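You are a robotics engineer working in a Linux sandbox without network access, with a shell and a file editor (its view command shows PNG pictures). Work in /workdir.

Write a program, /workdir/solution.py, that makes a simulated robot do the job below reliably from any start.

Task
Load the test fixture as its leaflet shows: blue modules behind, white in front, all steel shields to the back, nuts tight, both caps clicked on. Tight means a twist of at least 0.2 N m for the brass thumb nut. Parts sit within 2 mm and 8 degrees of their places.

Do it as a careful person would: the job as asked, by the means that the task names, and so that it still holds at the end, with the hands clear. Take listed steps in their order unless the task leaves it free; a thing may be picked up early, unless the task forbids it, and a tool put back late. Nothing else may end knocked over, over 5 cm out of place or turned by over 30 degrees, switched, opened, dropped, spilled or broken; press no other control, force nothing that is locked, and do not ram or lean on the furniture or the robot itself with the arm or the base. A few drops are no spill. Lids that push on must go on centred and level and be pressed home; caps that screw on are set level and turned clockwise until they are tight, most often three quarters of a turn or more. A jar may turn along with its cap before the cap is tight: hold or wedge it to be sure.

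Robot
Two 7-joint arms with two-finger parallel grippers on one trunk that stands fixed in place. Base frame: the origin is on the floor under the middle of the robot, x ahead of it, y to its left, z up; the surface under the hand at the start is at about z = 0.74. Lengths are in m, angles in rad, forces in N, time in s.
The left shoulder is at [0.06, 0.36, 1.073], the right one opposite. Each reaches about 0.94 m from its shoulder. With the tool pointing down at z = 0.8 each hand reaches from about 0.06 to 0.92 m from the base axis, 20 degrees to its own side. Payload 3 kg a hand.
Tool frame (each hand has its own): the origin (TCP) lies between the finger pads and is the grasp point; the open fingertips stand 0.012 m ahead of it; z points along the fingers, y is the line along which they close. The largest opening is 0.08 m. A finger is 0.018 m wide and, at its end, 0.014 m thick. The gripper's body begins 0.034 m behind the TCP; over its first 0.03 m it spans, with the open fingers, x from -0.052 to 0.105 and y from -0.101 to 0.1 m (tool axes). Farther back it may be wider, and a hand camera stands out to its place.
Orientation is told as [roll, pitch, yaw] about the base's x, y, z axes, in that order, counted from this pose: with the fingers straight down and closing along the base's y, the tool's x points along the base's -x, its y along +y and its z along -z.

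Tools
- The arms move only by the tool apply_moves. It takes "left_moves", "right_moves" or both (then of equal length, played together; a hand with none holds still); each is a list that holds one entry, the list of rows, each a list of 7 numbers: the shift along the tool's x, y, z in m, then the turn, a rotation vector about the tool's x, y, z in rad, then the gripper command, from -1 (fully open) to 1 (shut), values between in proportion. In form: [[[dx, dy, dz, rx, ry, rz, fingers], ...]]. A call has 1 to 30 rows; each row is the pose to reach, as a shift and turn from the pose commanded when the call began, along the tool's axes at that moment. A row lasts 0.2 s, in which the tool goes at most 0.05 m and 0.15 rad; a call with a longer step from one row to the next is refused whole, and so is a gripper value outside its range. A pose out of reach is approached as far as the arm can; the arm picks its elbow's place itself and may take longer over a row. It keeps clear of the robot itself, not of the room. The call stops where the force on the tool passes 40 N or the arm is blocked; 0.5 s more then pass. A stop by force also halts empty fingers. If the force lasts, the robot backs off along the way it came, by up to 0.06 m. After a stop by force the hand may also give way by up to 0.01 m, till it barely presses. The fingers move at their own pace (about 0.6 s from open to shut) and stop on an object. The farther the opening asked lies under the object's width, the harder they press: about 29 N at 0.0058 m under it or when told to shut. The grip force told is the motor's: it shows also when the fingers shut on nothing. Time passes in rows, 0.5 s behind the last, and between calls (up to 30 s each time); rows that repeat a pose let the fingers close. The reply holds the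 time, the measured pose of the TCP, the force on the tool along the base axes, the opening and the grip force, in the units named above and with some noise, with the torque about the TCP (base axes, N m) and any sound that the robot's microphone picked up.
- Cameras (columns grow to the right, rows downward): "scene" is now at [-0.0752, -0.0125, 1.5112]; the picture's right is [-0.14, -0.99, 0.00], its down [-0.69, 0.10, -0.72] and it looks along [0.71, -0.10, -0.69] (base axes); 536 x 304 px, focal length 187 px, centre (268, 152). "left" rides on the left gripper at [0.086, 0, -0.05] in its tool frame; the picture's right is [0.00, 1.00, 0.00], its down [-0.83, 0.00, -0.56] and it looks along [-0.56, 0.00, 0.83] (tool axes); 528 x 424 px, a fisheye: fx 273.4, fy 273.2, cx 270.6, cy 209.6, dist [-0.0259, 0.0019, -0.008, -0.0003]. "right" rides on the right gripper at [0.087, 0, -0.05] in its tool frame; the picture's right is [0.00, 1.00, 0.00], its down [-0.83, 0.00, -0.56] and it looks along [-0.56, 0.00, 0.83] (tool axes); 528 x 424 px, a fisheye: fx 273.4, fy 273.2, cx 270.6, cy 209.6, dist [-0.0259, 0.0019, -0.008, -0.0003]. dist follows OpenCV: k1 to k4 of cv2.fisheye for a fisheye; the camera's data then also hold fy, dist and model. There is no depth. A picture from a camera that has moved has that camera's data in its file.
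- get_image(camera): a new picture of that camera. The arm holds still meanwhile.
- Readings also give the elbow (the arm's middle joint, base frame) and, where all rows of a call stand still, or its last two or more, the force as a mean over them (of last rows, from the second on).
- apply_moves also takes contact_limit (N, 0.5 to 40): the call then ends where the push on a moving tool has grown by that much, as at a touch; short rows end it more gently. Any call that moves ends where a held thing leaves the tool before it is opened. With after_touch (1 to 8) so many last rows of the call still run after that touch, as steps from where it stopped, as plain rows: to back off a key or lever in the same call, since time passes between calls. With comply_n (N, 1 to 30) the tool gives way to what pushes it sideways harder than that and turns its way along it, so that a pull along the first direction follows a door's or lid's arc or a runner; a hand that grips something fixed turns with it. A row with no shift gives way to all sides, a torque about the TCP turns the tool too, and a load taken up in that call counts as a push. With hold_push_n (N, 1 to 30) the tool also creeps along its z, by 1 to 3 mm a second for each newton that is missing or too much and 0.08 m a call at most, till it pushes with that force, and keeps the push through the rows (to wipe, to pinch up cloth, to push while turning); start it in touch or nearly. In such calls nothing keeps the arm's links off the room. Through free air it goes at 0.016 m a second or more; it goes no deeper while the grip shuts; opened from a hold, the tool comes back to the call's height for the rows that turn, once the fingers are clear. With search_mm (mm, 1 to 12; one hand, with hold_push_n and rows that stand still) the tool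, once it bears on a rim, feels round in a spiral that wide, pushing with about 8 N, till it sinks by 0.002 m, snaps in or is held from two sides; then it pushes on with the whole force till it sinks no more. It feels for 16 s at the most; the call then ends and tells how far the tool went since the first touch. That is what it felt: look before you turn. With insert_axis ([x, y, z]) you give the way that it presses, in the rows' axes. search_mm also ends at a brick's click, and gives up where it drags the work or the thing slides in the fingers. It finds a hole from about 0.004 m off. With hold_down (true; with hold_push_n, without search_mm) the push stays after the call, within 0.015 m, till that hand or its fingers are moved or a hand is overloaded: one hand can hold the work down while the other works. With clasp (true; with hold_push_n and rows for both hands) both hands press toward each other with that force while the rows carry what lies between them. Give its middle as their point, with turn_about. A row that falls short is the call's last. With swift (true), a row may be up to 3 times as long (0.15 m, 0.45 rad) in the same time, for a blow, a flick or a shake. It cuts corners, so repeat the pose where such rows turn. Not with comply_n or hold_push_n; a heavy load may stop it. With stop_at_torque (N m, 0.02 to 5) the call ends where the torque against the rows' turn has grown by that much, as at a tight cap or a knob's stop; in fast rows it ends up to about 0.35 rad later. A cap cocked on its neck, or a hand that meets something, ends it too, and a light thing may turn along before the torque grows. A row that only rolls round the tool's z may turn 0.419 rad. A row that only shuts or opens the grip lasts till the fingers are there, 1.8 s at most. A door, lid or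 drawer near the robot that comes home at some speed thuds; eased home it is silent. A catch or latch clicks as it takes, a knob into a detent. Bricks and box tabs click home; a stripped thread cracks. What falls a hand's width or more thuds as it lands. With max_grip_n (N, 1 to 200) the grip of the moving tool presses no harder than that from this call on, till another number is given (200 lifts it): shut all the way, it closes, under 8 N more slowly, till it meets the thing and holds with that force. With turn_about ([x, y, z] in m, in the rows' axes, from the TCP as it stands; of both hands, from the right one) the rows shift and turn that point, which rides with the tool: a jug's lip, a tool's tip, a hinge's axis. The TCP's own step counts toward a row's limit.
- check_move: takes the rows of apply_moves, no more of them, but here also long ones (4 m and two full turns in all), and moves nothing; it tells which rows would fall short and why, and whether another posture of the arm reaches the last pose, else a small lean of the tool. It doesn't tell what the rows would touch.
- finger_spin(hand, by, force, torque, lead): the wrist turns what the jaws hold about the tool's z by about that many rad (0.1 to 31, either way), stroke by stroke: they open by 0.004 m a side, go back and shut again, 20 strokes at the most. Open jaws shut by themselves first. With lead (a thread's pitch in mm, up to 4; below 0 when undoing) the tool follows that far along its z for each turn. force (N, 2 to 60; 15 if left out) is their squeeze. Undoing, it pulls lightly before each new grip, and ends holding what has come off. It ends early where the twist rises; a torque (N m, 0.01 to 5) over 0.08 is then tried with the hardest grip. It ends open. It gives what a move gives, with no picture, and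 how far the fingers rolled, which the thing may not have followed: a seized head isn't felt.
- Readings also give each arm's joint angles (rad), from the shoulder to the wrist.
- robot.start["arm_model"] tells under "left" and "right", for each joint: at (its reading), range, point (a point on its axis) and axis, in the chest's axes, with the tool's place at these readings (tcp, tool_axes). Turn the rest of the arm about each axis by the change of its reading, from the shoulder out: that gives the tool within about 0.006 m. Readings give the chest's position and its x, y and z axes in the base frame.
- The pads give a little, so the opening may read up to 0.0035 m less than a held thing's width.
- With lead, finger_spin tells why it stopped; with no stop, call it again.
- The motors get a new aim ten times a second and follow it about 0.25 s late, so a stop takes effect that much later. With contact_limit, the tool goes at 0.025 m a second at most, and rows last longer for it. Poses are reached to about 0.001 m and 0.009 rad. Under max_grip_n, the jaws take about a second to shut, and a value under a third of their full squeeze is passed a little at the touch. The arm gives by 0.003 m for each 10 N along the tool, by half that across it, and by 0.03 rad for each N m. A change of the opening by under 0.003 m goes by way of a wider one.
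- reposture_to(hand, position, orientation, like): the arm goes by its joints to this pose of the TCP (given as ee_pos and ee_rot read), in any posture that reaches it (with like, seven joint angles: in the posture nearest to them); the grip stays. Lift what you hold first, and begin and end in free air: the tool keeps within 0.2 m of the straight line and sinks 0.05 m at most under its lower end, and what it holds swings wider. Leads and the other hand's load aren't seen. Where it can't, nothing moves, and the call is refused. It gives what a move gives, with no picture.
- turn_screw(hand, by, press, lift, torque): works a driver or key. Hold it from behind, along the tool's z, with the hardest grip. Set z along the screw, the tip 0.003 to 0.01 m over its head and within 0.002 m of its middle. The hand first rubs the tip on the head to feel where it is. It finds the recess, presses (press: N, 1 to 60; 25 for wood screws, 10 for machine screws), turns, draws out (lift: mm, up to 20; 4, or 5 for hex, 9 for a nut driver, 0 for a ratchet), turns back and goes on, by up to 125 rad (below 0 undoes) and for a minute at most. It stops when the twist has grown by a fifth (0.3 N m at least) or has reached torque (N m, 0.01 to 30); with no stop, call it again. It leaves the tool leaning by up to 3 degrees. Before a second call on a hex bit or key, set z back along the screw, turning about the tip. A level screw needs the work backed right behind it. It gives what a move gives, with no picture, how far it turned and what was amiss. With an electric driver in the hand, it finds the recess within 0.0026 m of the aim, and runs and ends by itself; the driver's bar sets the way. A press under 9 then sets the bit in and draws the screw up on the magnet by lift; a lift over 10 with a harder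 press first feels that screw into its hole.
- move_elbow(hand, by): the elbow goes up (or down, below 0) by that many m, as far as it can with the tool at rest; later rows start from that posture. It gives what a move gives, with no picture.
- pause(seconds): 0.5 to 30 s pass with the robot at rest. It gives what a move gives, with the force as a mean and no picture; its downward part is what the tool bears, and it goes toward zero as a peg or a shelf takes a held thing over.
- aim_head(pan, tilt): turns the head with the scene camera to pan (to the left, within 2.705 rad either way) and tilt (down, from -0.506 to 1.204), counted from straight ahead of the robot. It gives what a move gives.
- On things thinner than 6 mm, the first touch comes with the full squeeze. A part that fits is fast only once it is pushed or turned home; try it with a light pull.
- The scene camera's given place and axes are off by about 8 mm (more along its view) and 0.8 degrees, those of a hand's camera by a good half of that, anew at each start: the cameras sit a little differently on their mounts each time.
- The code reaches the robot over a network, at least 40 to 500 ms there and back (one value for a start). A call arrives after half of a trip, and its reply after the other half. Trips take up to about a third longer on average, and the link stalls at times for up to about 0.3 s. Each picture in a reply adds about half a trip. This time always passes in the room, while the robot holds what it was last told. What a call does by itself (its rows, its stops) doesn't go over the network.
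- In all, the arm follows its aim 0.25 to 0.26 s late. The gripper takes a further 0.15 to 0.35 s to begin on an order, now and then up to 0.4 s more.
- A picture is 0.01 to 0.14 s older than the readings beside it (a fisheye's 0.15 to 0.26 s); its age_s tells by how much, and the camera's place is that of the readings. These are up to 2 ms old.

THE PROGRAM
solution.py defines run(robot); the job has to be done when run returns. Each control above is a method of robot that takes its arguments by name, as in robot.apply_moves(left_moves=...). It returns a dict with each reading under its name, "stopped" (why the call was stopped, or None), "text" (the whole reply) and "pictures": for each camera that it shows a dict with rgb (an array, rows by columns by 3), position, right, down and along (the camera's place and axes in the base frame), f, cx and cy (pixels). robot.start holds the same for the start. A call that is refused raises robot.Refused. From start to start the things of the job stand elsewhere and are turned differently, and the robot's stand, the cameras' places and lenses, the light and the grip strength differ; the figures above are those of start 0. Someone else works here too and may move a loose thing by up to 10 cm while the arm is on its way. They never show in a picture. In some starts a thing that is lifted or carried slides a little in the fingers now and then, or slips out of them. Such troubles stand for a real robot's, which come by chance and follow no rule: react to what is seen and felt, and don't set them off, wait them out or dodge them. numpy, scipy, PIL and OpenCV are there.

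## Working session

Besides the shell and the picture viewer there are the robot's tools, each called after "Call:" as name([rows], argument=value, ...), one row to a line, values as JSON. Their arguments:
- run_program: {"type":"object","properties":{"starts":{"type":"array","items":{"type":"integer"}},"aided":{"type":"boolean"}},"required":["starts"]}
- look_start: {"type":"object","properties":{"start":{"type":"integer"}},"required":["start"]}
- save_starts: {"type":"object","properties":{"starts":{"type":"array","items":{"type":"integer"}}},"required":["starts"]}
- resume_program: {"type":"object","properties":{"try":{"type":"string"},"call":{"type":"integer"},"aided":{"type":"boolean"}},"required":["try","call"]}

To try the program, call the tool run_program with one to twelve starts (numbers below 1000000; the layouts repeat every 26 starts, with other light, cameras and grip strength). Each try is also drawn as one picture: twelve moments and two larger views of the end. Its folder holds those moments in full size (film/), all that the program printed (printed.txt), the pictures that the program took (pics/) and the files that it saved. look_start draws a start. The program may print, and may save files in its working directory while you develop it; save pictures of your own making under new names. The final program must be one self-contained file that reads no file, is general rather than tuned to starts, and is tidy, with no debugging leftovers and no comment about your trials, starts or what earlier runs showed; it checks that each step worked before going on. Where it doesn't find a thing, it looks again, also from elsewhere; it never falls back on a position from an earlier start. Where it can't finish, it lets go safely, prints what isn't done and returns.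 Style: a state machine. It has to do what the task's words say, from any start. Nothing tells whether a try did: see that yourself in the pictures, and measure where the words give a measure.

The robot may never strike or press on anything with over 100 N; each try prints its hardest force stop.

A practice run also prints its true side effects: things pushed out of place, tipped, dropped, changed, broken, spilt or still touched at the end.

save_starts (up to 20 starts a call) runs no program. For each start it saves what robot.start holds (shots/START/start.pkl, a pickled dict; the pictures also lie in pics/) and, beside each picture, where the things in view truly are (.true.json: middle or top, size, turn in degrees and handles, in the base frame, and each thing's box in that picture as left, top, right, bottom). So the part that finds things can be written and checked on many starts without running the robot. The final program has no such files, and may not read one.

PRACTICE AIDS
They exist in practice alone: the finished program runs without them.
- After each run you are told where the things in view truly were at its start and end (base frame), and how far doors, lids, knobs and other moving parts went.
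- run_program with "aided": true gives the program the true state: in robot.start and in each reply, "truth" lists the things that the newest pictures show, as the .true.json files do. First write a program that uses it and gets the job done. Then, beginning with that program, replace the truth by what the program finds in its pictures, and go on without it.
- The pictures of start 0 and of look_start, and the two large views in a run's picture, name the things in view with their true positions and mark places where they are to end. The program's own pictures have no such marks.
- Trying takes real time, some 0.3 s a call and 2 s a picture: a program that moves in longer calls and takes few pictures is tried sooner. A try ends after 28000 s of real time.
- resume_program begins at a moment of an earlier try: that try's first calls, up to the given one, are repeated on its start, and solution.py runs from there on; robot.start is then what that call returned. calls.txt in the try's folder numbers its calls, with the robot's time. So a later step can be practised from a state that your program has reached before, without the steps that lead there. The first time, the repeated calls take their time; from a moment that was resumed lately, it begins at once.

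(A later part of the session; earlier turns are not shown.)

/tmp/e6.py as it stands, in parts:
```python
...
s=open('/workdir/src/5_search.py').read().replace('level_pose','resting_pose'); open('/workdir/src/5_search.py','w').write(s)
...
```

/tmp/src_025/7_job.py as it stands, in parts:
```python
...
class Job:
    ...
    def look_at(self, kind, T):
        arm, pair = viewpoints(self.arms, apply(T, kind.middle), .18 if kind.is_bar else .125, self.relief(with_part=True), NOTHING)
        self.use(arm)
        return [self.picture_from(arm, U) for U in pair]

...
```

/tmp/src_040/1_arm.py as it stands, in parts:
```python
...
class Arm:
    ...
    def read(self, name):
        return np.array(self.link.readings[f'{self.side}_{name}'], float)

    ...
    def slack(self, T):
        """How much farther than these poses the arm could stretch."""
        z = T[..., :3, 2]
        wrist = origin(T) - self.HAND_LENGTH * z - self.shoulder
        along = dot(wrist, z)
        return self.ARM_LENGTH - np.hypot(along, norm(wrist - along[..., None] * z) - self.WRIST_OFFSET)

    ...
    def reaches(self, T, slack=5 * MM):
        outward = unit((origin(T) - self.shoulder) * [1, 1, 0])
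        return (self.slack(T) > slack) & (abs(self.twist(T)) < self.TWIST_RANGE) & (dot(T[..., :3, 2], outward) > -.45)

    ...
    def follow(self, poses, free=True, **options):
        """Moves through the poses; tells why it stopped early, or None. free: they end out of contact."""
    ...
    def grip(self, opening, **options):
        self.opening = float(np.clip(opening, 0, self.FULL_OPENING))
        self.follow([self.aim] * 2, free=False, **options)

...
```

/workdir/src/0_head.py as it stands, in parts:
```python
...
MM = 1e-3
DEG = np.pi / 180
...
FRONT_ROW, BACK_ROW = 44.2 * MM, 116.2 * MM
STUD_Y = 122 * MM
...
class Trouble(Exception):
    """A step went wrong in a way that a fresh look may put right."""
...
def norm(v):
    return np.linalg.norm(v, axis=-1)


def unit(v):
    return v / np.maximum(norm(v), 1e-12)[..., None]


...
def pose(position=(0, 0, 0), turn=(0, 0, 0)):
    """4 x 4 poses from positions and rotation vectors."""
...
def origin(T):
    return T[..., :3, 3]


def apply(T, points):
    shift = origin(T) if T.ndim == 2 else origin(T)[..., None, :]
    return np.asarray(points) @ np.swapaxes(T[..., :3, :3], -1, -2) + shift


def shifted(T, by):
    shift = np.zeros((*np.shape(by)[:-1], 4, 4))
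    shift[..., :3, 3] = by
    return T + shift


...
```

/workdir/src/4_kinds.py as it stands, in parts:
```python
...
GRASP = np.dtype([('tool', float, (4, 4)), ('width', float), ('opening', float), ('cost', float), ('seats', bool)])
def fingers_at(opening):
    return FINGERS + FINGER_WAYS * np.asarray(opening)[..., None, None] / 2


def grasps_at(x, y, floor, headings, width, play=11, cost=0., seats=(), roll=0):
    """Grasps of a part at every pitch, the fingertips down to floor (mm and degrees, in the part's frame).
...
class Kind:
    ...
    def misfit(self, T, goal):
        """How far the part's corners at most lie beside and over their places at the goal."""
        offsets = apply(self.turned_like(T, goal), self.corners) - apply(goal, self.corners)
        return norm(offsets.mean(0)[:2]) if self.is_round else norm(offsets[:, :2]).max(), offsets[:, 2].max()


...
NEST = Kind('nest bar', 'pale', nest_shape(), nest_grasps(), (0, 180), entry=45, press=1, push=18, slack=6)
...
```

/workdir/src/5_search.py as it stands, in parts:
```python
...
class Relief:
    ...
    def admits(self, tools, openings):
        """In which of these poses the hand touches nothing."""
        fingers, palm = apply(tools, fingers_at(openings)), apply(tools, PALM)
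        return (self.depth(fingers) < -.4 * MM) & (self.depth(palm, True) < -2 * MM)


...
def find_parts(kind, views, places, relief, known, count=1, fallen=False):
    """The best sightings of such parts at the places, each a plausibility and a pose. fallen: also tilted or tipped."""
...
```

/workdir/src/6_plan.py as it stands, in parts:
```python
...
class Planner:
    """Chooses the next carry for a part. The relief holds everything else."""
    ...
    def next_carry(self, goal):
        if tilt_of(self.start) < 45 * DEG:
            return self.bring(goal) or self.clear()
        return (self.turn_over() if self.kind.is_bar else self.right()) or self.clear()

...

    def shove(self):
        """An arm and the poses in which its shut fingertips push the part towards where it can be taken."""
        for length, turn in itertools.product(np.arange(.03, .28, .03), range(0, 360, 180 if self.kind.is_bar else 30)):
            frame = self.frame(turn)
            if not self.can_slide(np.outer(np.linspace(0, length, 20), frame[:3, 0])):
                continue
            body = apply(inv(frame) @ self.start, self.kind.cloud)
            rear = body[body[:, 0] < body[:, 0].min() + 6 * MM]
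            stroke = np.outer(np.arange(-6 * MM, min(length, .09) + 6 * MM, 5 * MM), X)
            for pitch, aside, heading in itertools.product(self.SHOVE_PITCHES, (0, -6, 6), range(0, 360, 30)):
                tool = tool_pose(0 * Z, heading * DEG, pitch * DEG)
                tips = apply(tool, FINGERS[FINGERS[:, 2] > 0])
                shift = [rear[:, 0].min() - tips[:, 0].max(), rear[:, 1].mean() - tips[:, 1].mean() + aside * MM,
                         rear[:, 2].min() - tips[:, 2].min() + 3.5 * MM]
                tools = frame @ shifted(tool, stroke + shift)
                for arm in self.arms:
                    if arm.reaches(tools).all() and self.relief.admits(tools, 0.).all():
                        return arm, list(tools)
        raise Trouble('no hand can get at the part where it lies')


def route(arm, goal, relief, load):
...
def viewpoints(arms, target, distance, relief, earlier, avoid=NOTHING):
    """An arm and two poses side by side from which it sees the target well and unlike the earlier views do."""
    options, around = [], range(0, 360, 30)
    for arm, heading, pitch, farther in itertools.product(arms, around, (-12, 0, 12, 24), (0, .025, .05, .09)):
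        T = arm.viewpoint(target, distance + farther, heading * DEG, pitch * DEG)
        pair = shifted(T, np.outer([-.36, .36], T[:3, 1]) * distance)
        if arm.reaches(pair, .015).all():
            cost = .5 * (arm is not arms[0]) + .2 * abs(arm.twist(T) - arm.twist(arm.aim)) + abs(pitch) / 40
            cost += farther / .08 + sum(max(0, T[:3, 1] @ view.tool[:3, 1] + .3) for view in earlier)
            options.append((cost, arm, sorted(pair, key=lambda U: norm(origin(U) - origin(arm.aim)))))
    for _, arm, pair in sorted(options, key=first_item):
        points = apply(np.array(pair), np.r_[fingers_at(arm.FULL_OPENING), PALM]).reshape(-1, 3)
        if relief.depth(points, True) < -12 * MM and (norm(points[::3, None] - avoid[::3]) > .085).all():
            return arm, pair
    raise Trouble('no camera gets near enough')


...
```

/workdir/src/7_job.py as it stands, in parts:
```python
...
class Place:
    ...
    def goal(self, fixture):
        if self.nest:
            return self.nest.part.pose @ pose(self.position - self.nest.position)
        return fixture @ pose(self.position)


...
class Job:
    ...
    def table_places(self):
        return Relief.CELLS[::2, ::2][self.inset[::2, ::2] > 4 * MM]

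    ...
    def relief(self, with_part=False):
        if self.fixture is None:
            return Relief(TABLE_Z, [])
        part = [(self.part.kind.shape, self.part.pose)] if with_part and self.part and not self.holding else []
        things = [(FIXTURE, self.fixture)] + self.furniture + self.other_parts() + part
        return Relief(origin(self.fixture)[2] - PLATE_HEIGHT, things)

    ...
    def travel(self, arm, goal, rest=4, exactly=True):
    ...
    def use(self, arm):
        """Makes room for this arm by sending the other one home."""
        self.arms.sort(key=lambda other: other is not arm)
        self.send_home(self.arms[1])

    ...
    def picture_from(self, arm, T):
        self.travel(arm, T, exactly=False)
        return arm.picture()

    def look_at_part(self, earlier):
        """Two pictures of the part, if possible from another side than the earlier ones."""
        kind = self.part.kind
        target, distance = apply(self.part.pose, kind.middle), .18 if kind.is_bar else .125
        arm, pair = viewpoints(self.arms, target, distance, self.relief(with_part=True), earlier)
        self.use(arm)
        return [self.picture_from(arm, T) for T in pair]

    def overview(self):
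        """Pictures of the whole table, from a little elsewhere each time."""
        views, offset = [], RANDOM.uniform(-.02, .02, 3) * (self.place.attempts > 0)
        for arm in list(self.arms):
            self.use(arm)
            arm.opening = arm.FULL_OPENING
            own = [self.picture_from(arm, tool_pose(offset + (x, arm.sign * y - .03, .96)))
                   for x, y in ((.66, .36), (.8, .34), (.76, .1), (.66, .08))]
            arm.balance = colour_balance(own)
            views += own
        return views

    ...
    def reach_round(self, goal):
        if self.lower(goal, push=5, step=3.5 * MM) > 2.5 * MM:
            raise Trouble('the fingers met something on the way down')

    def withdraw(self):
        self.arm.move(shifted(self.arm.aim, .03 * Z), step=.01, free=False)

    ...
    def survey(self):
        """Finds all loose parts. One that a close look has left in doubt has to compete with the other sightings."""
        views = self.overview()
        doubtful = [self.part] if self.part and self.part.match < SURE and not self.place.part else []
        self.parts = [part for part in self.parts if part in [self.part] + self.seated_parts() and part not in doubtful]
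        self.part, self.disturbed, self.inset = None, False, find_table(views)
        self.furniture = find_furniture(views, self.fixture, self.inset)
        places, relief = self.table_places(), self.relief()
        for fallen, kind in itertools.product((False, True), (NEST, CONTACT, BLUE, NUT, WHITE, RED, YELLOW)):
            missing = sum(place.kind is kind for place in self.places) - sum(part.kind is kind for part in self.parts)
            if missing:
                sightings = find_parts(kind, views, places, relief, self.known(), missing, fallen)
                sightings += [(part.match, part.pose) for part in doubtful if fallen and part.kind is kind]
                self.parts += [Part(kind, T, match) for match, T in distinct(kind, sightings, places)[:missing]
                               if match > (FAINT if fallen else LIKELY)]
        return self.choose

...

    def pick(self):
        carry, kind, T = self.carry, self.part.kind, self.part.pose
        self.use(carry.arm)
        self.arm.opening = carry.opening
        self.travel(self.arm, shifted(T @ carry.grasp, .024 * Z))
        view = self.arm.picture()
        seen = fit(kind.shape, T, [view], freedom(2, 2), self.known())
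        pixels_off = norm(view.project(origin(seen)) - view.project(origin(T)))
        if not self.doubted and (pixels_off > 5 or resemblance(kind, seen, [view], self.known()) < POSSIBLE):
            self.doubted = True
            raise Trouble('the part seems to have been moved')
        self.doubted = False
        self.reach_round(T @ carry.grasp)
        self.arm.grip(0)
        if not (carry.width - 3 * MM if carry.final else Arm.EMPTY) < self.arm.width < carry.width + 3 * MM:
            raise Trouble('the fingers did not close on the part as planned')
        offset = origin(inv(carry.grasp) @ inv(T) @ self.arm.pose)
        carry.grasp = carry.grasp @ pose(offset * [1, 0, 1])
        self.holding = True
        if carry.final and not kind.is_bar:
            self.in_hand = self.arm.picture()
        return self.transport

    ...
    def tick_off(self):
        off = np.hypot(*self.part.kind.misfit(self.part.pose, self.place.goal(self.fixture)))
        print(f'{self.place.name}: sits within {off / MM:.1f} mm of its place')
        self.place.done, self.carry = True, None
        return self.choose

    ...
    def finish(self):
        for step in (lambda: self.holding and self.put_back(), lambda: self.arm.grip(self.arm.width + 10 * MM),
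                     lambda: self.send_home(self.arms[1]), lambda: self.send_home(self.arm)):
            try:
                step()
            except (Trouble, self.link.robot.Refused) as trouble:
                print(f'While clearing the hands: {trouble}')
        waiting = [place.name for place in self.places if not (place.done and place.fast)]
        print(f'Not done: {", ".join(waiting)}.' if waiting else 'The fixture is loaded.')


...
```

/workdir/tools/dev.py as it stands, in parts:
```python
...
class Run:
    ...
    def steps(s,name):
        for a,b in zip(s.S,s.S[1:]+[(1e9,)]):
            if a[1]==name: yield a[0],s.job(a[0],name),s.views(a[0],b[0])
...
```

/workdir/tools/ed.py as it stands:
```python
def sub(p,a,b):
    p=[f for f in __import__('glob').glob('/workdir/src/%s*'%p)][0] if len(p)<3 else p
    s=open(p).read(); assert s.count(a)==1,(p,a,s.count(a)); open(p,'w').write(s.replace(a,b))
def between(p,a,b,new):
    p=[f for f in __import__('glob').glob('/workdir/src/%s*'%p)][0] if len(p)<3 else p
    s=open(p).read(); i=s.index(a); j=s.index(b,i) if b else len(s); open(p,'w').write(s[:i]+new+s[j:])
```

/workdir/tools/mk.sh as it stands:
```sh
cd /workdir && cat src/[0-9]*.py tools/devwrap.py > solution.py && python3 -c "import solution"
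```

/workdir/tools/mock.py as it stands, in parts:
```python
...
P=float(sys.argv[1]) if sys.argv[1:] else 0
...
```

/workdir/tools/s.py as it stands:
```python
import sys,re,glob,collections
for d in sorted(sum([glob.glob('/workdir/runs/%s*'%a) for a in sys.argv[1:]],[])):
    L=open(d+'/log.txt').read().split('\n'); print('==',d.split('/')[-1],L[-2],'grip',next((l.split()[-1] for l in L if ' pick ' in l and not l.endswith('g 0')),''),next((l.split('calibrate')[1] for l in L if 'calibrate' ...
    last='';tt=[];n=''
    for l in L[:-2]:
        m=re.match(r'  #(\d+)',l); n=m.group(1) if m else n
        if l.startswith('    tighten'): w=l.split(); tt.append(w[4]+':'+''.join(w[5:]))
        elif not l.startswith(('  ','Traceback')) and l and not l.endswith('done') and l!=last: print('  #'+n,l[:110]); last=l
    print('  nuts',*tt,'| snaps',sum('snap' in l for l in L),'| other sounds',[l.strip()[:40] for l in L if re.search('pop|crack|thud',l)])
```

```bash
cd /workdir; cat > /tmp/e.py <<'EOF'
exec(open('/workdir/tools/ed.py').read())
sub('6','''        """An arm and the poses in which its shut fingertips push the part towards where it can be taken."""''',
'''        """An arm, its opening and the poses in which its fingertips push the part towards where it can be taken."""''')
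sub('6',"""                        return arm, list(tools)
        raise Trouble('no hand can get at the part where it lies')
""",'''                        return arm, 0., list(tools)
        return None

    def tug(self):
        """Likewise for dragging a nest bar in from the end of the reach, pinched by the corner of an end block."""
        for x, y, arm in itertools.product((-14, 14, -17, 17, -19, 19, -21, 21), (-STUD_Y, STUD_Y), self.arms):
            tools = self.start @ np.array(grasps_at(x, y / MM, 9.5, (0, 180), 24, 12), GRASP)['tool']
            T = tools[(arm.slack(tools) * arm.reaches(tools, 0)).argmax()]
            inward = unit((arm.shoulder - origin(T)) * [1, 1, 0])
            tools = shifted(T, np.outer(np.arange(0, .05, 5 * MM), inward))
            if self.kind is NEST and arm.reaches(T, 0) and self.relief.admits(tools, 36 * MM).all():
                return arm, 36 * MM, list(tools)
        return None
''')
between('7',"    def shove(self):","    def pick(self):",'''    def shove(self):
        """Slides a part that no grasp fits to where one does."""
        self.place.attempts += 2
        self.disturbed = True
        planner = Planner(self.arms, self.relief(), self.inset, self.part)
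        slide = planner.shove() or planner.tug()
        if not slide:
            raise Trouble('no hand can get at the part where it lies')
        arm, opening, poses = slide
        self.use(arm)
        arm.opening = opening
        self.travel(arm, shifted(poses[0], .024 * Z))
        self.reach_round(poses[0])
        arm.grip(0)
        arm.follow(poses, free=False, contact_limit=8)
        self.part.pose = shifted(self.part.pose, (origin(arm.pose) - origin(poses[0])) * [1, 1, 0])
        arm.grip(opening)
        self.withdraw()
        return self.inspect

''')
sub('6',"""        points = apply(np.array(pair), np.r_[fingers_at(arm.FULL_OPENING), PALM]).reshape(-1, 3)
""","""        hand = np.concatenate([*fingers_at(np.linspace(0, arm.FULL_OPENING, 3)), PALM])
        points = apply(np.array(pair), hand).reshape(-1, 3)
""")
# survey: close views of the fixture when something is missing
between('7',"    def look_at_part(","    def overview(",'''    def look_at(self, target, distance, earlier):
        """Two pictures of a point, if possible from another side than the earlier ones."""
        arm, pair = viewpoints(self.arms, target, distance, self.relief(with_part=True), earlier)
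        self.use(arm)
        return [self.picture_from(arm, T) for T in pair]

    def look_at_part(self, earlier):
        kind = self.part.kind
        return self.look_at(apply(self.part.pose, kind.middle), .18 if kind.is_bar else .125, earlier)

    def look_over_fixture(self):
        views = []
        for y in (-.05, .05):
            views += self.look_at(apply(self.fixture, [(FRONT_ROW + BACK_ROW) / 2, y, 0]), .18, views)
        return views

''')
sub('7',"""        places, relief = self.table_places(), self.relief()
        for fallen""","""        places, relief, closer = self.table_places(), self.relief(), []
        for fallen""")
sub('7',"""            if missing:
                sightings = find_parts(kind, views, places,""","""            if missing and fallen and not kind.is_bar and not closer:
                closer = self.look_over_fixture()
            if missing:
                sightings = find_parts(kind, views + closer, places,""")
sub('7',"""        off = np.hypot(*self.part.kind.misfit(self.part.pose, self.place.goal(self.fixture)))
        print(f'{self.place.name}: sits within {off / MM:.1f} mm of its place')
""","")
sub('7',"""        print(f'Not done: {", ".join(waiting)}.' if waiting else 'The fixture is loaded.')
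""","""        if waiting:
            print(f'Not done: {", ".join(waiting)}.')
        else:
            off = max(norm(place.kind.misfit(place.part.pose, place.goal(self.fixture))) for place in self.places)
            print(f'The fixture is loaded; every part was seen within {off / MM:.1f} mm of its place.')
""")
EOF
python3 /tmp/e.py; awk 'length>120 {print FILENAME": "FNR}' src/*.py; sh tools/mk.sh && timeout 500 python3 tools/mock.py 2>&1 | tail -5; tail -3 /tmp/mock/log.txt | cut -c1-200; grep -c Traceback /tmp/mock/log.txt
cat > /tmp/t3.py <<'EOF'
exec(open('/workdir/tools/dev.py').read())
np.set_printoptions(precision=3)
R=Run('036_start120'); n,j=[(n,j) for n,j,V in R.steps('plan') if j.place.name=='front nest bar'][0]
for x in (.96,.97,.975,.983,.988,.995):
    j.part.pose=pose([x,-.431,.7396],7*DEG*Z); P=Planner(j.arms,j.relief(),j.inset,j.part); c=P.next_carry(j.place.goal(j.fixture)); s=c or P.shove() or P.tug()
    print(x,c and (origin(c.grasp),(j.part.pose@c.grasp)[:3,2]),None if c else s and (s[1],origin(s[2][0]),s[2][0][:3,2],s[0].slack(s[2][0])))
EOF
python3 /tmp/t3.py
```

```text
right yellow cap done
Not done: left red cap, right yellow cap.
cpu 58 calls 844
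0
0.96 (array([0.   , 0.122, 0.024]), array([ 0.702,  0.086, -0.707])) None
0.97 (array([-0.01 ,  0.122,  0.024]), array([ 0.702,  0.086, -0.707])) None
0.975 None (0.036000000000000004, array([ 0.946, -0.312,  0.764]), array([ 0.76 ,  0.093, -0.643]), np.float64(0.0042497760400511675))
0.983 None (0.036000000000000004, array([ 0.949, -0.312,  0.764]), array([ 0.76 ,  0.093, -0.643]), np.float64(0.0014282068572545326))
0.988 None None
0.995 None None
```

```bash
cd /workdir; ls; wc -l src/*.py solution.py; cat tools/mk.sh; tail -5 solution.py
```

```text
cal0.npy
cal0i.npy
pics
runs
shots
solution.py
src
start0
tools
view
   134 src/0_head.py
   157 src/1_arm.py
   101 src/2_view.py
   287 src/3_shape.py
   171 src/4_kinds.py
   301 src/5_search.py
   305 src/6_plan.py
   507 src/7_job.py
  2043 solution.py
  4006 total
cd /workdir && cat src/[0-9]*.py tools/devwrap.py > solution.py && python3 -c "import solution"
    Spanner.tighten, Spanner.turn = tighten, turn
    REC = _Rec(robot); _SF = open('states.pkl', 'wb'); out = _sys.stdout; _sys.stdout = open('log.txt', 'w', buffering=1)
    try: _run(REC)
    except Exception: print(_tb.format_exc())
    finally: print('cpu', round(_time.process_time()), 'calls', REC.n); _sys.stdout = out
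```

```bash
cd /workdir; sh tools/mk.sh; cat tools/devwrap.py; cat src/[0-9]*.py | diff - solution.py | head -5; grep -n "truth" src/*.py
```

```text
# ---- development wrapper
import pickle as _pk, sys as _sys, time as _time, traceback as _tb
np.set_printoptions(precision=1, suppress=True, linewidth=200)
class _Rec:
    def __init__(s, robot):
        s._r = robot; s.Refused = robot.Refused; s._f = open('replies.pkl', 'wb'); s.n = 0; s.truth = None
        s.start = robot.start if 'left_ee_pos' in robot.start else robot.pause(seconds=.5)
        _pk.dump(('start', {}, dict(s.start)), s._f); s.last = s.start
    def __getattr__(s, name):
        def f(**kw):
            r = getattr(s._r, name)(**kw); s.n += 1; s.last = r
            if name == 'get_image': s.truth = r.get('truth')
            if (r.get('stopped') and 'torque g' not in r['stopped']) or r.get('heard'): print('      #%d' % s.n, (r.get('stopped') or '')[:44], r.get('heard') or '', *[r.get(k[:-5] + 'wrist_force') for k in kw if k.endswith('moves')])
            _pk.dump((name, kw, {k: v for k, v in r.items() if k != 'text'}), s._f); s._f.flush(); return r
        return f
_K = dict(NEST=NEST, CONTACT=CONTACT, BLUE=BLUE, WHITE=WHITE, NUT=NUT, RED=RED, YELLOW=YELLOW); _N = {id(v): k for k, v in _K.items()}
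def _dump(j):
    ix = lambda p: j.parts.index(p) if p in j.parts else None
    return dict(fixture=j.fixture, fur=[(s is LEAFLET, T) for s, T in j.furniture], parts=[(_N[id(p.kind)], p.pose) for p in j.parts], part=ix(j.part), flags=dict(reviewed=j.reviewed, calibrated=j.calibrated, holding=j.holding),
                places=[{k: (ix(v) if k == 'part' else v) for k, v in p.__dict__.items() if k not in ('kind', 'nest', 'tried')} for p in j.places], place=j.places.index(j.place), arms=[(a.side, a.mount, a.balance, a.opening, a.aim) for a in j.arms],
                carry=j.carry and {k: (v.side if k == 'arm' else v) for k, v in j.carry.__dict__.items() if k != 'onward'})
def _load(j, d, inset):
    j.fixture = d['fixture']; j.furniture = [(LEAFLET if l else TRAY, T) for l, T in d['fur']]; j.parts = [Part(_K[k], T) for k, T in d['parts']]; get = lambda i: None if i is None else j.parts[i]; j.part = get(d['part'])
    for p, q in zip(j.places, d['places']): p.__dict__.update(q); p.part = get(p.part)
    j.place = j.places[d['place']]; A = {a.side: a for a in j.arms}; j.arms = [A[a[0]] for a in d['arms']]; j.inset = inset; j.__dict__.update(d['flags'])
    for a, q in zip(j.arms, d['arms']): a.mount, a.balance, a.opening, a.aim = q[1:]
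    if d['carry']: j.carry = Carry.__new__(Carry); j.carry.__dict__.update(d['carry']); j.carry.arm = A[j.carry.arm]
def _true(kind, T):
    c = apply(T, kind.middle); L = [t for t in REC.truth or [] if all(w in t['name'] for w in kind.name.split()) and norm(np.array(t['centre']) - c) < .03]
    return 'at %s yaw %.1f tilt %.1f' % (c * 1e3, heading_of(T[:3, 0]) / DEG, tilt_of(T) / DEG) + ''.join(' TRUE%s y%.0f t%.0f' % ((np.array(t['centre']) - c) * 1e3, t['yaw'] + 90, t['tilt']) for t in L)
def _wrap(name):
    f = getattr(Job, name)
    def g(j):
        n = REC.n; part = j.part; t = _time.process_time(); fr = []
        try: _SF.write(_pk.dumps((n, name, _dump(j)))); _SF.flush()
        except Exception as e: print('  dump failed', e)
        def tr(frame, ev, arg): fr.append(frame); _sys.settrace(None)
        try:
            _sys.settrace(tr); return f(j)
        finally:
            L = fr[0].f_locals
            o = ['%s=%.2f' % (k, L[k] * m) for k, m in (('match', 1), ('pixels_off', 1), ('slid', 1), ('short', 1e3), ('beside', 1e3), ('over', 1e3)) if k in L and np.ndim(L[k]) == 0 and name != 'survey']
            if name in ('insert', 'check') and L.get('_'): o.append('TRIES %d' % (L['_'] + 1))
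            if name == 'tick_off': print(j.place.name, 'done')
            if name == 'shove' and 'poses' in L: o.append('%s %s %s' % (j.arm.side, origin(L['poses'][0]) * 1e3, origin(L['poses'][-1]) * 1e3))
            if name == 'fasten': o.append(str(j.place.fast))
            if name == 'inspect': o.append('match=%.2f looks %d' % (part.match, L['_'] + 1))
            if name == 'check' and 'T' in L: o.append('beside=%.2f over=%.2f' % tuple(np.array(part.kind.misfit(L['T'], L['goal'])) * 1e3))
            if name == 'hand_over' and 'T' in L: o.append(_true(part.kind, L['T']))
            if name in ('inspect', 'check') and part: o.append(_true(part.kind, part.pose))
            if name in ('align', 'check_grasp') and j.carry: o.append(_true(part.kind, j.arm.pose @ inv(j.carry.grasp)))
            if name == 'pick': o.append('w %.1f g %.0f' % (j.arm.width * 1e3, j.arm.read('grip_force')))
            if name == 'calibrate': o.append('%s %.1f' % (origin(j.fixture) * 1e3, heading_of(j.fixture[:3, 0]) * 1e3))
            if name == 'survey': o.append(' '.join(_N[id(p.kind)][:2] + ('!' if tilt_of(p.pose) > .01 else '') for p in j.parts if p not in j.seated_parts()) + ' fur %d' % len(j.furniture)); np.save('inset.npy', j.inset.astype(np.float16))
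            if name == 'plan' and j.carry:
                c = j.carry; G = c.grasp; o.append('%s %s head %.0f z %s at %s -> %s %.0f' % (c.arm.side, 'final' if c.final else 'over' if c.onward else 'via', heading_of((part.pose @ G)[:3, 1]) / DEG - 90, np.arcsin(G[:2, 2] * .99999) / DEG, origin(G) * 1e3, origin(c.target)[:2] * 1e3, heading_of(c.target[:3, 0]) / DEG))
            if o: print('  #%d-%d t%.0f c%.0f %s' % (n, REC.n, j.link.readings['time_s'], _time.process_time() - t, name), *o)
    setattr(Job, name, g)
_run = run
def run(robot):
    global REC, _SF
    for _n in 'begin locate calibrate survey choose inspect plan shove pick transport hand_over set_down check_grasp align insert check fasten recover review tick_off'.split():
        if hasattr(Job, _n): _wrap(_n)
    _t, _u, _w = Spanner.tighten, Spanner.turn, Spanner.wrench
    def turn(s, poses, **kw):
        r = _u(s, poses, **kw); s.log.append('rW'['swift' in kw] + '!' * r); return r
    def wrench(s):
        r = _w(s); s.log.append('w%.0f' % (100 * r)); return r
    Spanner.wrench = wrench
    def tighten(s):
        s.log = []
        try: return _t(s)
        finally: print('    tighten', s.arm.side, len(s.stroke) * 3, 'turns %.1f' % s.turns, *[x for x in s.log if x[0] != 'r' or '!' in x])
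    Spanner.tighten, Spanner.turn = tighten, turn
    REC = _Rec(robot); _SF = open('states.pkl', 'wb'); out = _sys.stdout; _sys.stdout = open('log.txt', 'w', buffering=1)
    try: _run(REC)
    except Exception: print(_tb.format_exc())
    finally: print('cpu', round(_time.process_time()), 'calls', REC.n); _sys.stdout = out
1963a1964,2043
> 
> 
> # ---- development wrapper
> import pickle as _pk, sys as _sys, time as _time, traceback as _tb
```

Call:
run_program(starts=[143,146], aided=true)

```text
start 143: the program ran to its end; ended at 2472 s after 1174 calls; force stops 0; side effects: none; picture: runs/041_start143/film.png
truly, at the start (base frame, m): nest bar middle [0.91, -0.284, 0.749], turned -88.0 degrees; contact bar middle [0.767, -0.412, 0.746], turned -90.0 degrees; blue sensor module middle [0.822, 0.343, 0.748], turned -89.0 degrees; blue sensor module middle [0.823, 0.302, 0.748], turned -89.0 degrees; blue sensor module middle [0.824, 0.261, 0.748], turned -89.0 degrees; blue sensor module middle [0.825, 0.22, 0.748], turned -89.0 degrees; blue sensor module middle [0.826, 0.179, 0.748], turned -89.0 degrees; nest bar middle [0.845, -0.376, 0.749], turned -87.0 degrees; contact bar middle [0.614, -0.343, 0.746], turned -105.0 degrees; white sensor module middle [0.77, 0.342, 0.748], turned 91.0 degrees; white sensor module middle [0.771, 0.301, 0.748], turned 91.0 degrees; white sensor module middle [0.772, 0.26, 0.748], turned 91.0 degrees; white sensor module middle [0.773, 0.219, 0.748], turned 91.0 degrees; white sensor module middle [0.774, 0.178, 0.748], turned 91.0 degrees; brass thumb nut middle [0.632, 0.327, 0.747], turned -66.0 degrees; brass thumb nut middle [0.611, 0.278, 0.747], turned -105.0 degrees
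truly, at the end (base frame, m): nest bar middle [0.848, -0.051, 0.763], turned -90.0 degrees; contact bar middle [0.777, -0.05, 0.777], turned -90.0 degrees; blue sensor module middle [0.848, 0.026, 0.766], turned -91.0 degrees; blue sensor module middle [0.848, -0.013, 0.766], turned -90.0 degrees; blue sensor module middle [0.848, -0.05, 0.766], turned -90.0 degrees; blue sensor module middle [0.848, -0.089, 0.766], turned -90.0 degrees; blue sensor module middle [0.848, -0.127, 0.766], turned -90.0 degrees; nest bar middle [0.776, -0.051, 0.763], turned -90.0 degrees; contact bar middle [0.849, -0.051, 0.777], turned -90.0 degrees; white sensor module middle [0.776, 0.024, 0.766], turned -90.0 degrees; white sensor module middle [0.776, -0.014, 0.766], turned -90.0 degrees; white sensor module middle [0.776, -0.051, 0.766], turned -90.0 degrees; white sensor module middle [0.777, -0.09, 0.766], turned -90.0 degrees; white sensor module middle [0.776, -0.128, 0.766], turned -90.0 degrees; brass thumb nut middle [0.777, 0.071, 0.789], turned -120.0 degrees; brass thumb nut middle [0.777, -0.173, 0.789], turned -148.0 degrees

start 146: the program ran to its end; ended at 2758 s after 1208 calls; force stops 0; side effects: none; picture: runs/041_start146/film.png
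truly, at the start (base frame, m): nest bar middle [0.944, -0.362, 0.749], turned -87.0 degrees; contact bar middle [0.744, -0.365, 0.746], turned -80.0 degrees; blue sensor module middle [0.821, 0.336, 0.748], turned -72.0 degrees; blue sensor module middle [0.834, 0.297, 0.748], turned -72.0 degrees; blue sensor module middle [0.846, 0.258, 0.748], turned -72.0 degrees; blue sensor module middle [0.859, 0.219, 0.748], turned -72.0 degrees; blue sensor module middle [0.872, 0.18, 0.748], turned -72.0 degrees; nest bar middle [0.844, -0.373, 0.749], turned -101.0 degrees; contact bar middle [0.611, -0.28, 0.746], turned -84.0 degrees; white sensor module middle [0.772, 0.32, 0.748], turned 108.0 degrees; white sensor module middle [0.784, 0.281, 0.748], turned 108.0 degrees; white sensor module middle [0.797, 0.242, 0.748], turned 108.0 degrees; white sensor module middle [0.81, 0.203, 0.748], turned 108.0 degrees; white sensor module middle [0.822, 0.164, 0.748], turned 108.0 degrees; brass thumb nut middle [0.615, 0.227, 0.747], turned -55.0 degrees; brass thumb nut middle [0.701, 0.313, 0.747], turned -84.0 degrees
truly, at the end (base frame, m): nest bar middle [0.776, -0.051, 0.763], turned 90.0 degrees; contact bar middle [0.778, -0.05, 0.777], turned -90.0 degrees; blue sensor module middle [0.85, 0.026, 0.766], turned -90.0 degrees; blue sensor module middle [0.85, -0.013, 0.766], turned -90.0 degrees; blue sensor module middle [0.85, -0.05, 0.766], turned -90.0 degrees; blue sensor module middle [0.85, -0.089, 0.766], turned -90.0 degrees; blue sensor module middle [0.85, -0.127, 0.766], turned -90.0 degrees; nest bar middle [0.85, -0.051, 0.763], turned -90.0 degrees; contact bar middle [0.85, -0.05, 0.777], turned -90.0 degrees; white sensor module middle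 [0.776, 0.025, 0.766], turned -91.0 degrees; white sensor module middle [0.776, -0.013, 0.766], turned -90.0 degrees; white sensor module middle [0.776, -0.051, 0.766], turned -90.0 degrees; white sensor module middle [0.776, -0.089, 0.766], turned -90.0 degrees; white sensor module middle [0.776, -0.127, 0.766], turned -90.0 degrees; brass thumb nut middle [0.777, -0.173, 0.789], turned -89.0 degrees; brass thumb nut middle [0.849, 0.071, 0.789], turned -84.0 degrees
```

```bash
cd /workdir; python3 tools/s.py 041 | cut -c1-190; for s in 143 146; do echo == $s; tail -4 runs/041_start$s/log.txt | cut -c1-200; grep -n -E "shove|recover|slip|lost|survey|Not " runs/041_start$s/log.txt | cut -c1-200 | head -20; done
```

```text
== 041_start143 cpu 98 calls 1174 grip 23  [732.4 -50.8 753.7] -1.0 picks 26 touch 3 retries 0
  #498 back right thumb nut: bears a twist of 0.27 N m
  #661 back left thumb nut: bears a twist of 0.34 N m
  #857 front right thumb nut: bears a twist of 0.26 N m
  #997 front left thumb nut: bears a twist of 0.29 N m
  #1168 The fixture is loaded; every part was seen within 1.4 mm of its place.
  nuts 7.6:r!w28WWWWWWw27 7.5:r!w26WWWWWWw34 7.5:r!w27WWWWWWw26 7.5:r!w24WWWWWWw29 | snaps 2 | other sounds []
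== 041_start146 cpu 105 calls 1208 grip 29  [732.5 -50.5 753.9] -1.0 picks 29 touch 8 retries 2
  #548 back right thumb nut: bears a twist of 0.35 N m
  #711 back left thumb nut: bears a twist of 0.31 N m
  #898 front right thumb nut: bears a twist of 0.33 N m
  #1038 front left thumb nut: bears a twist of 0.30 N m
  #1202 The fixture is loaded; every part was seen within 1.2 mm of its place.
  nuts 7.6:r!w32WWWWWWw35 7.5:r!w40WWWWWWw31 7.5:r!w34WWWWWWw33 7.5:r!w34WWWWWWw30 | snaps 2 | other sounds []
== 143
  #1168-1172 t2466 c1 check match=0.87 beside=0.47 over=-1.02 at [ 732.5 -105.3  764.8] yaw -0.0 tilt 1.8
right yellow cap done
The fixture is loaded; every part was seen within 1.4 mm of its place.
cpu 98 calls 1174
2:  #49-66 t141 c15 survey NE NE CO CO BL BL BL BL BL NU NU NU NU WH WH WH WH WH RE YE fur 2
== 146
  #1202-1206 t2751 c1 check match=0.94 beside=0.45 over=0.25 at [ 732.8 -105.3  766.5] yaw -0.1 tilt 0.4
right yellow cap done
The fixture is loaded; every part was seen within 1.2 mm of its place.
cpu 105 calls 1208
2:  #49-66 t150 c16 survey NE NE CO CO BL BL BL BL BL NU NU NU NU WH WH WH WH WH RE YE fur 2
```

```bash
cd /workdir; sed -n 1,40p runs/041_start146/log.txt | cut -c1-170; grep -n -E "TRIES" runs/041_start146/log.txt | cut -c1-170; cat tools/drops.py; cat tools/shoves.py
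```

```text
  #19-49 t112 c4 calibrate [732.5 -50.5 753.9] -1.0
  #49-66 t150 c16 survey NE NE CO CO BL BL BL BL BL NU NU NU NU WH WH WH WH WH RE YE fur 2
  #66-70 t173 c1 inspect match=0.87 looks 1 at [ 843.2 -372.5  748.2] yaw 169.0 tilt 0.0 TRUE[ 0.8 -0.5  0.8] y-11 t0
  #70-70 t173 c0 plan right final head -11 z [-10.   0.] at [  0.  122.   22.9] -> [848.7 -50.6] 180
  #70-74 t182 c0 pick pixels_off=0.21 w 23.8 g 29
  #75-81 t200 c1 align match=0.63 at [848.1 -50.6 824.1] yaw -180.0 tilt 0.2 TRUE[ 0.9 -0.4 -0.1] y0 t0
  #81-85 t212 c0 insert short=0.45
  #85-89 t219 c1 check match=0.90 beside=1.10 over=0.00 at [849.  -50.3 762.2] yaw 0.2 tilt 0.0 TRUE[0.  0.3 0.8] y0 t0
back nest bar done
  #89-93 t227 c1 inspect match=0.80 looks 1 at [ 943.3 -361.5  748.2] yaw 3.1 tilt 0.0 TRUE[ 0.7 -0.5  0.8] y3 t0
  #93-93 t227 c0 plan right via head -177 z [45. -0.] at [  0.  122.   24.3] -> [ 916. -318.] 60
  #93-98 t241 c0 pick pixels_off=0.26 w 23.7 g 29
  #104-108 t271 c1 inspect match=0.88 looks 1 at [ 916.3 -316.8  748.2] yaw 60.0 tilt 0.0 TRUE[ 0.7 -0.2  0.8] y60 t0
  #108-108 t271 c0 plan right final head 60 z [0. 0.] at [  0.  122.   21.5] -> [776.7 -50.5] 180
  #108-112 t281 c0 pick pixels_off=0.10 w 24.0 g 29
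  #114-120 t302 c1 align match=0.76 at [776.9 -50.2 822.8] yaw 179.8 tilt 0.4 TRUE[ 0.1 -0.8  1.2] y180 t0
  #120-124 t314 c0 insert short=-0.24
  #124-128 t320 c1 check match=1.02 beside=0.62 over=0.00 at [777.  -50.9 762.2] yaw -0.1 tilt 0.0 TRUE[ 0.  -0.1  0.8] y180 t0
front nest bar done
  #128-134 t338 c1 inspect match=0.89 looks 1 at [871.3 180.3 747.3] yaw 17.4 tilt 0.0 TRUE[ 0.7 -0.3  0.7] y18 t0
  #134-134 t338 c0 plan left via head -163 z [20. -0.] at [ 0.   0.  16.2] -> [644.  22.] 30
  #134-138 t350 c0 pick pixels_off=0.95 w 14.2 g 29
  #142-146 t366 c1 inspect match=0.90 looks 1 at [643.9  22.3 743.3] yaw 30.5 tilt 0.0 TRUE[ 1.1 -0.3  0.7] y30 t0
  #146-146 t366 c0 plan right final head 30 z [20.  0.] at [ 0.   0.  16.2] -> [ 849.3 -126.3] 0
  #146-153 t387 c0 pick pixels_off=1.60 w 13.8 g 29
  #154-155 t391 c0 check_grasp slid=0.00 at [ 849.9 -126.2  777. ] yaw 0.2 tilt 0.2 TRUE[1.1 0.2 1. ] y1 t1
      #157 stopped in row 5 (right hand): the force on   [-0.4, -0.1, 0.4]
  #155-162 t404 c0 insert short=-0.20 TRIES 2
  #162-166 t410 c1 check match=0.82 beside=1.14 over=0.00 at [ 850.1 -126.8  765.3] yaw 0.6 tilt 0.0 TRUE[-0.1 -0.2  0.7] y0 t0
no. 1 blue module done
  #166-171 t423 c1 inspect match=0.90 looks 1 at [858.8 219.2 747.3] yaw 17.4 tilt 0.0 TRUE[ 0.2 -0.2  0.7] y18 t0
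  #171-171 t423 c0 plan left via head -163 z [15. -0.] at [ 0.   0.  15.7] -> [712. 158.] 60
  #171-176 t437 c0 pick pixels_off=1.51 w 14.1 g 29
  #180-184 t453 c1 inspect match=0.90 looks 1 at [711.4 157.7 743.3] yaw 60.5 tilt 0.0 TRUE[0.6 0.3 0.7] y60 t0
  #184-184 t453 c0 plan right final head 60 z [20.  0.] at [ 0.   0.  16.2] -> [849.  -88.5] 0
  #184-191 t472 c0 pick pixels_off=1.65 w 13.9 g 29
  #192-193 t478 c0 check_grasp slid=0.00 at [849.4 -88.4 776.6] yaw 0.0 tilt 0.2 TRUE[0.6 0.4 1.4] y0 t0
  #193-197 t486 c0 insert short=-0.20
  #197-201 t492 c1 check match=0.75 beside=0.56 over=0.00 at [849.8 -88.2 765.3] yaw -0.1 tilt 0.0 TRUE[-0.8 -0.8  0.7] y0 t0
no. 2 blue module done
28:  #155-162 t404 c0 insert short=-0.20 TRIES 2
88:  #350-359 t855 c2 check match=0.85 TRIES 2 beside=0.41 over=0.00 at [776.6 -88.8 765.3] yaw -0.3 tilt 0.0 TRUE[ 0.4 -0.2  0.7] y0 t0

# ---- practice: a short job with deliberate drops
_steps = leaflet_steps
def leaflet_steps():
    P = _steps(); keep = ['back nest bar', 'front nest bar', 'no. 3 blue module', 'no. 4 blue module', 'no. 2 white module', 'back contact bar', 'back left thumb nut', 'left red cap']
    for p in P:
        if p.name not in keep: p.done = p.fast = True
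    return P
_transport, _choose, _run2 = Job.transport, Job.choose, run
def choose(j):
    j.reviewed = True; r = _choose(j)
    if j.place.kind is NUT and not j.place.part and not j.place.attempts:
        j.part = max([p for p in j.parts if p.kind is NUT and p not in j.seated_parts()], key=lambda p: p.pose[1, 3])
    return r
def transport(j):
    if not DROP or getattr(j.place, 'dropped', 0) or j.place.name == 'back nest bar' or not (j.carry.final or RND.random() < .3): return _transport(j)
    j.place.dropped = 1; kind = j.part.kind
    poses = route(j.arm, shifted(j.carry.target @ j.carry.grasp, (kind.entry + .012) * Z), j.relief(), apply(inv(j.carry.grasp), kind.cloud))
    k = max(2, int(len(poses) * RND.uniform(.3, 1.))); j.arm.follow(poses[:k]); tip = RND.random() < .4
    if tip:
        T = shifted(j.arm.aim, .03 * Z); U = T @ pose(turn=(X * 50 if kind is CONTACT else Y * 55) * DEG)
        if j.arm.slack(U) > 0 and j.relief().depth(apply(U, PALM), True) < -.01: j.arm.follow([T, U, U])
        else: tip = False
    j.arm.opening = j.carry.opening; j.arm.follow([j.arm.aim] * 3 + ([] if tip else poses[k:k + 2])); j.arm.grip(0)
    print('DROP', j.place.name, 'tip' * tip, origin(j.arm.pose) * 1e3)
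    j.check_hold('left the tool')
Job.transport, Job.choose = transport, choose
def run(robot):
    global DROP, RND
    sig = [round(x, 3) for x in robot.start['pictures']['scene']['position']]
    DROP = sig not in NODROP; RND = np.random.default_rng(int(abs(sum(robot.start['pictures']['scene']['position'])) * 1e5))
    _run2(robot)

_plan = Job.plan
def plan(j):
    r = _plan(j)
    if getattr(j.place, 'dropped', 0) and not getattr(j.place, 'shoved', 0):
        j.place.shoved = 1
        if RND.random() < .5:
            j.carry = None; print('FORCED SHOVE', j.place.name); return j.shove
    return r
Job.plan = plan
```

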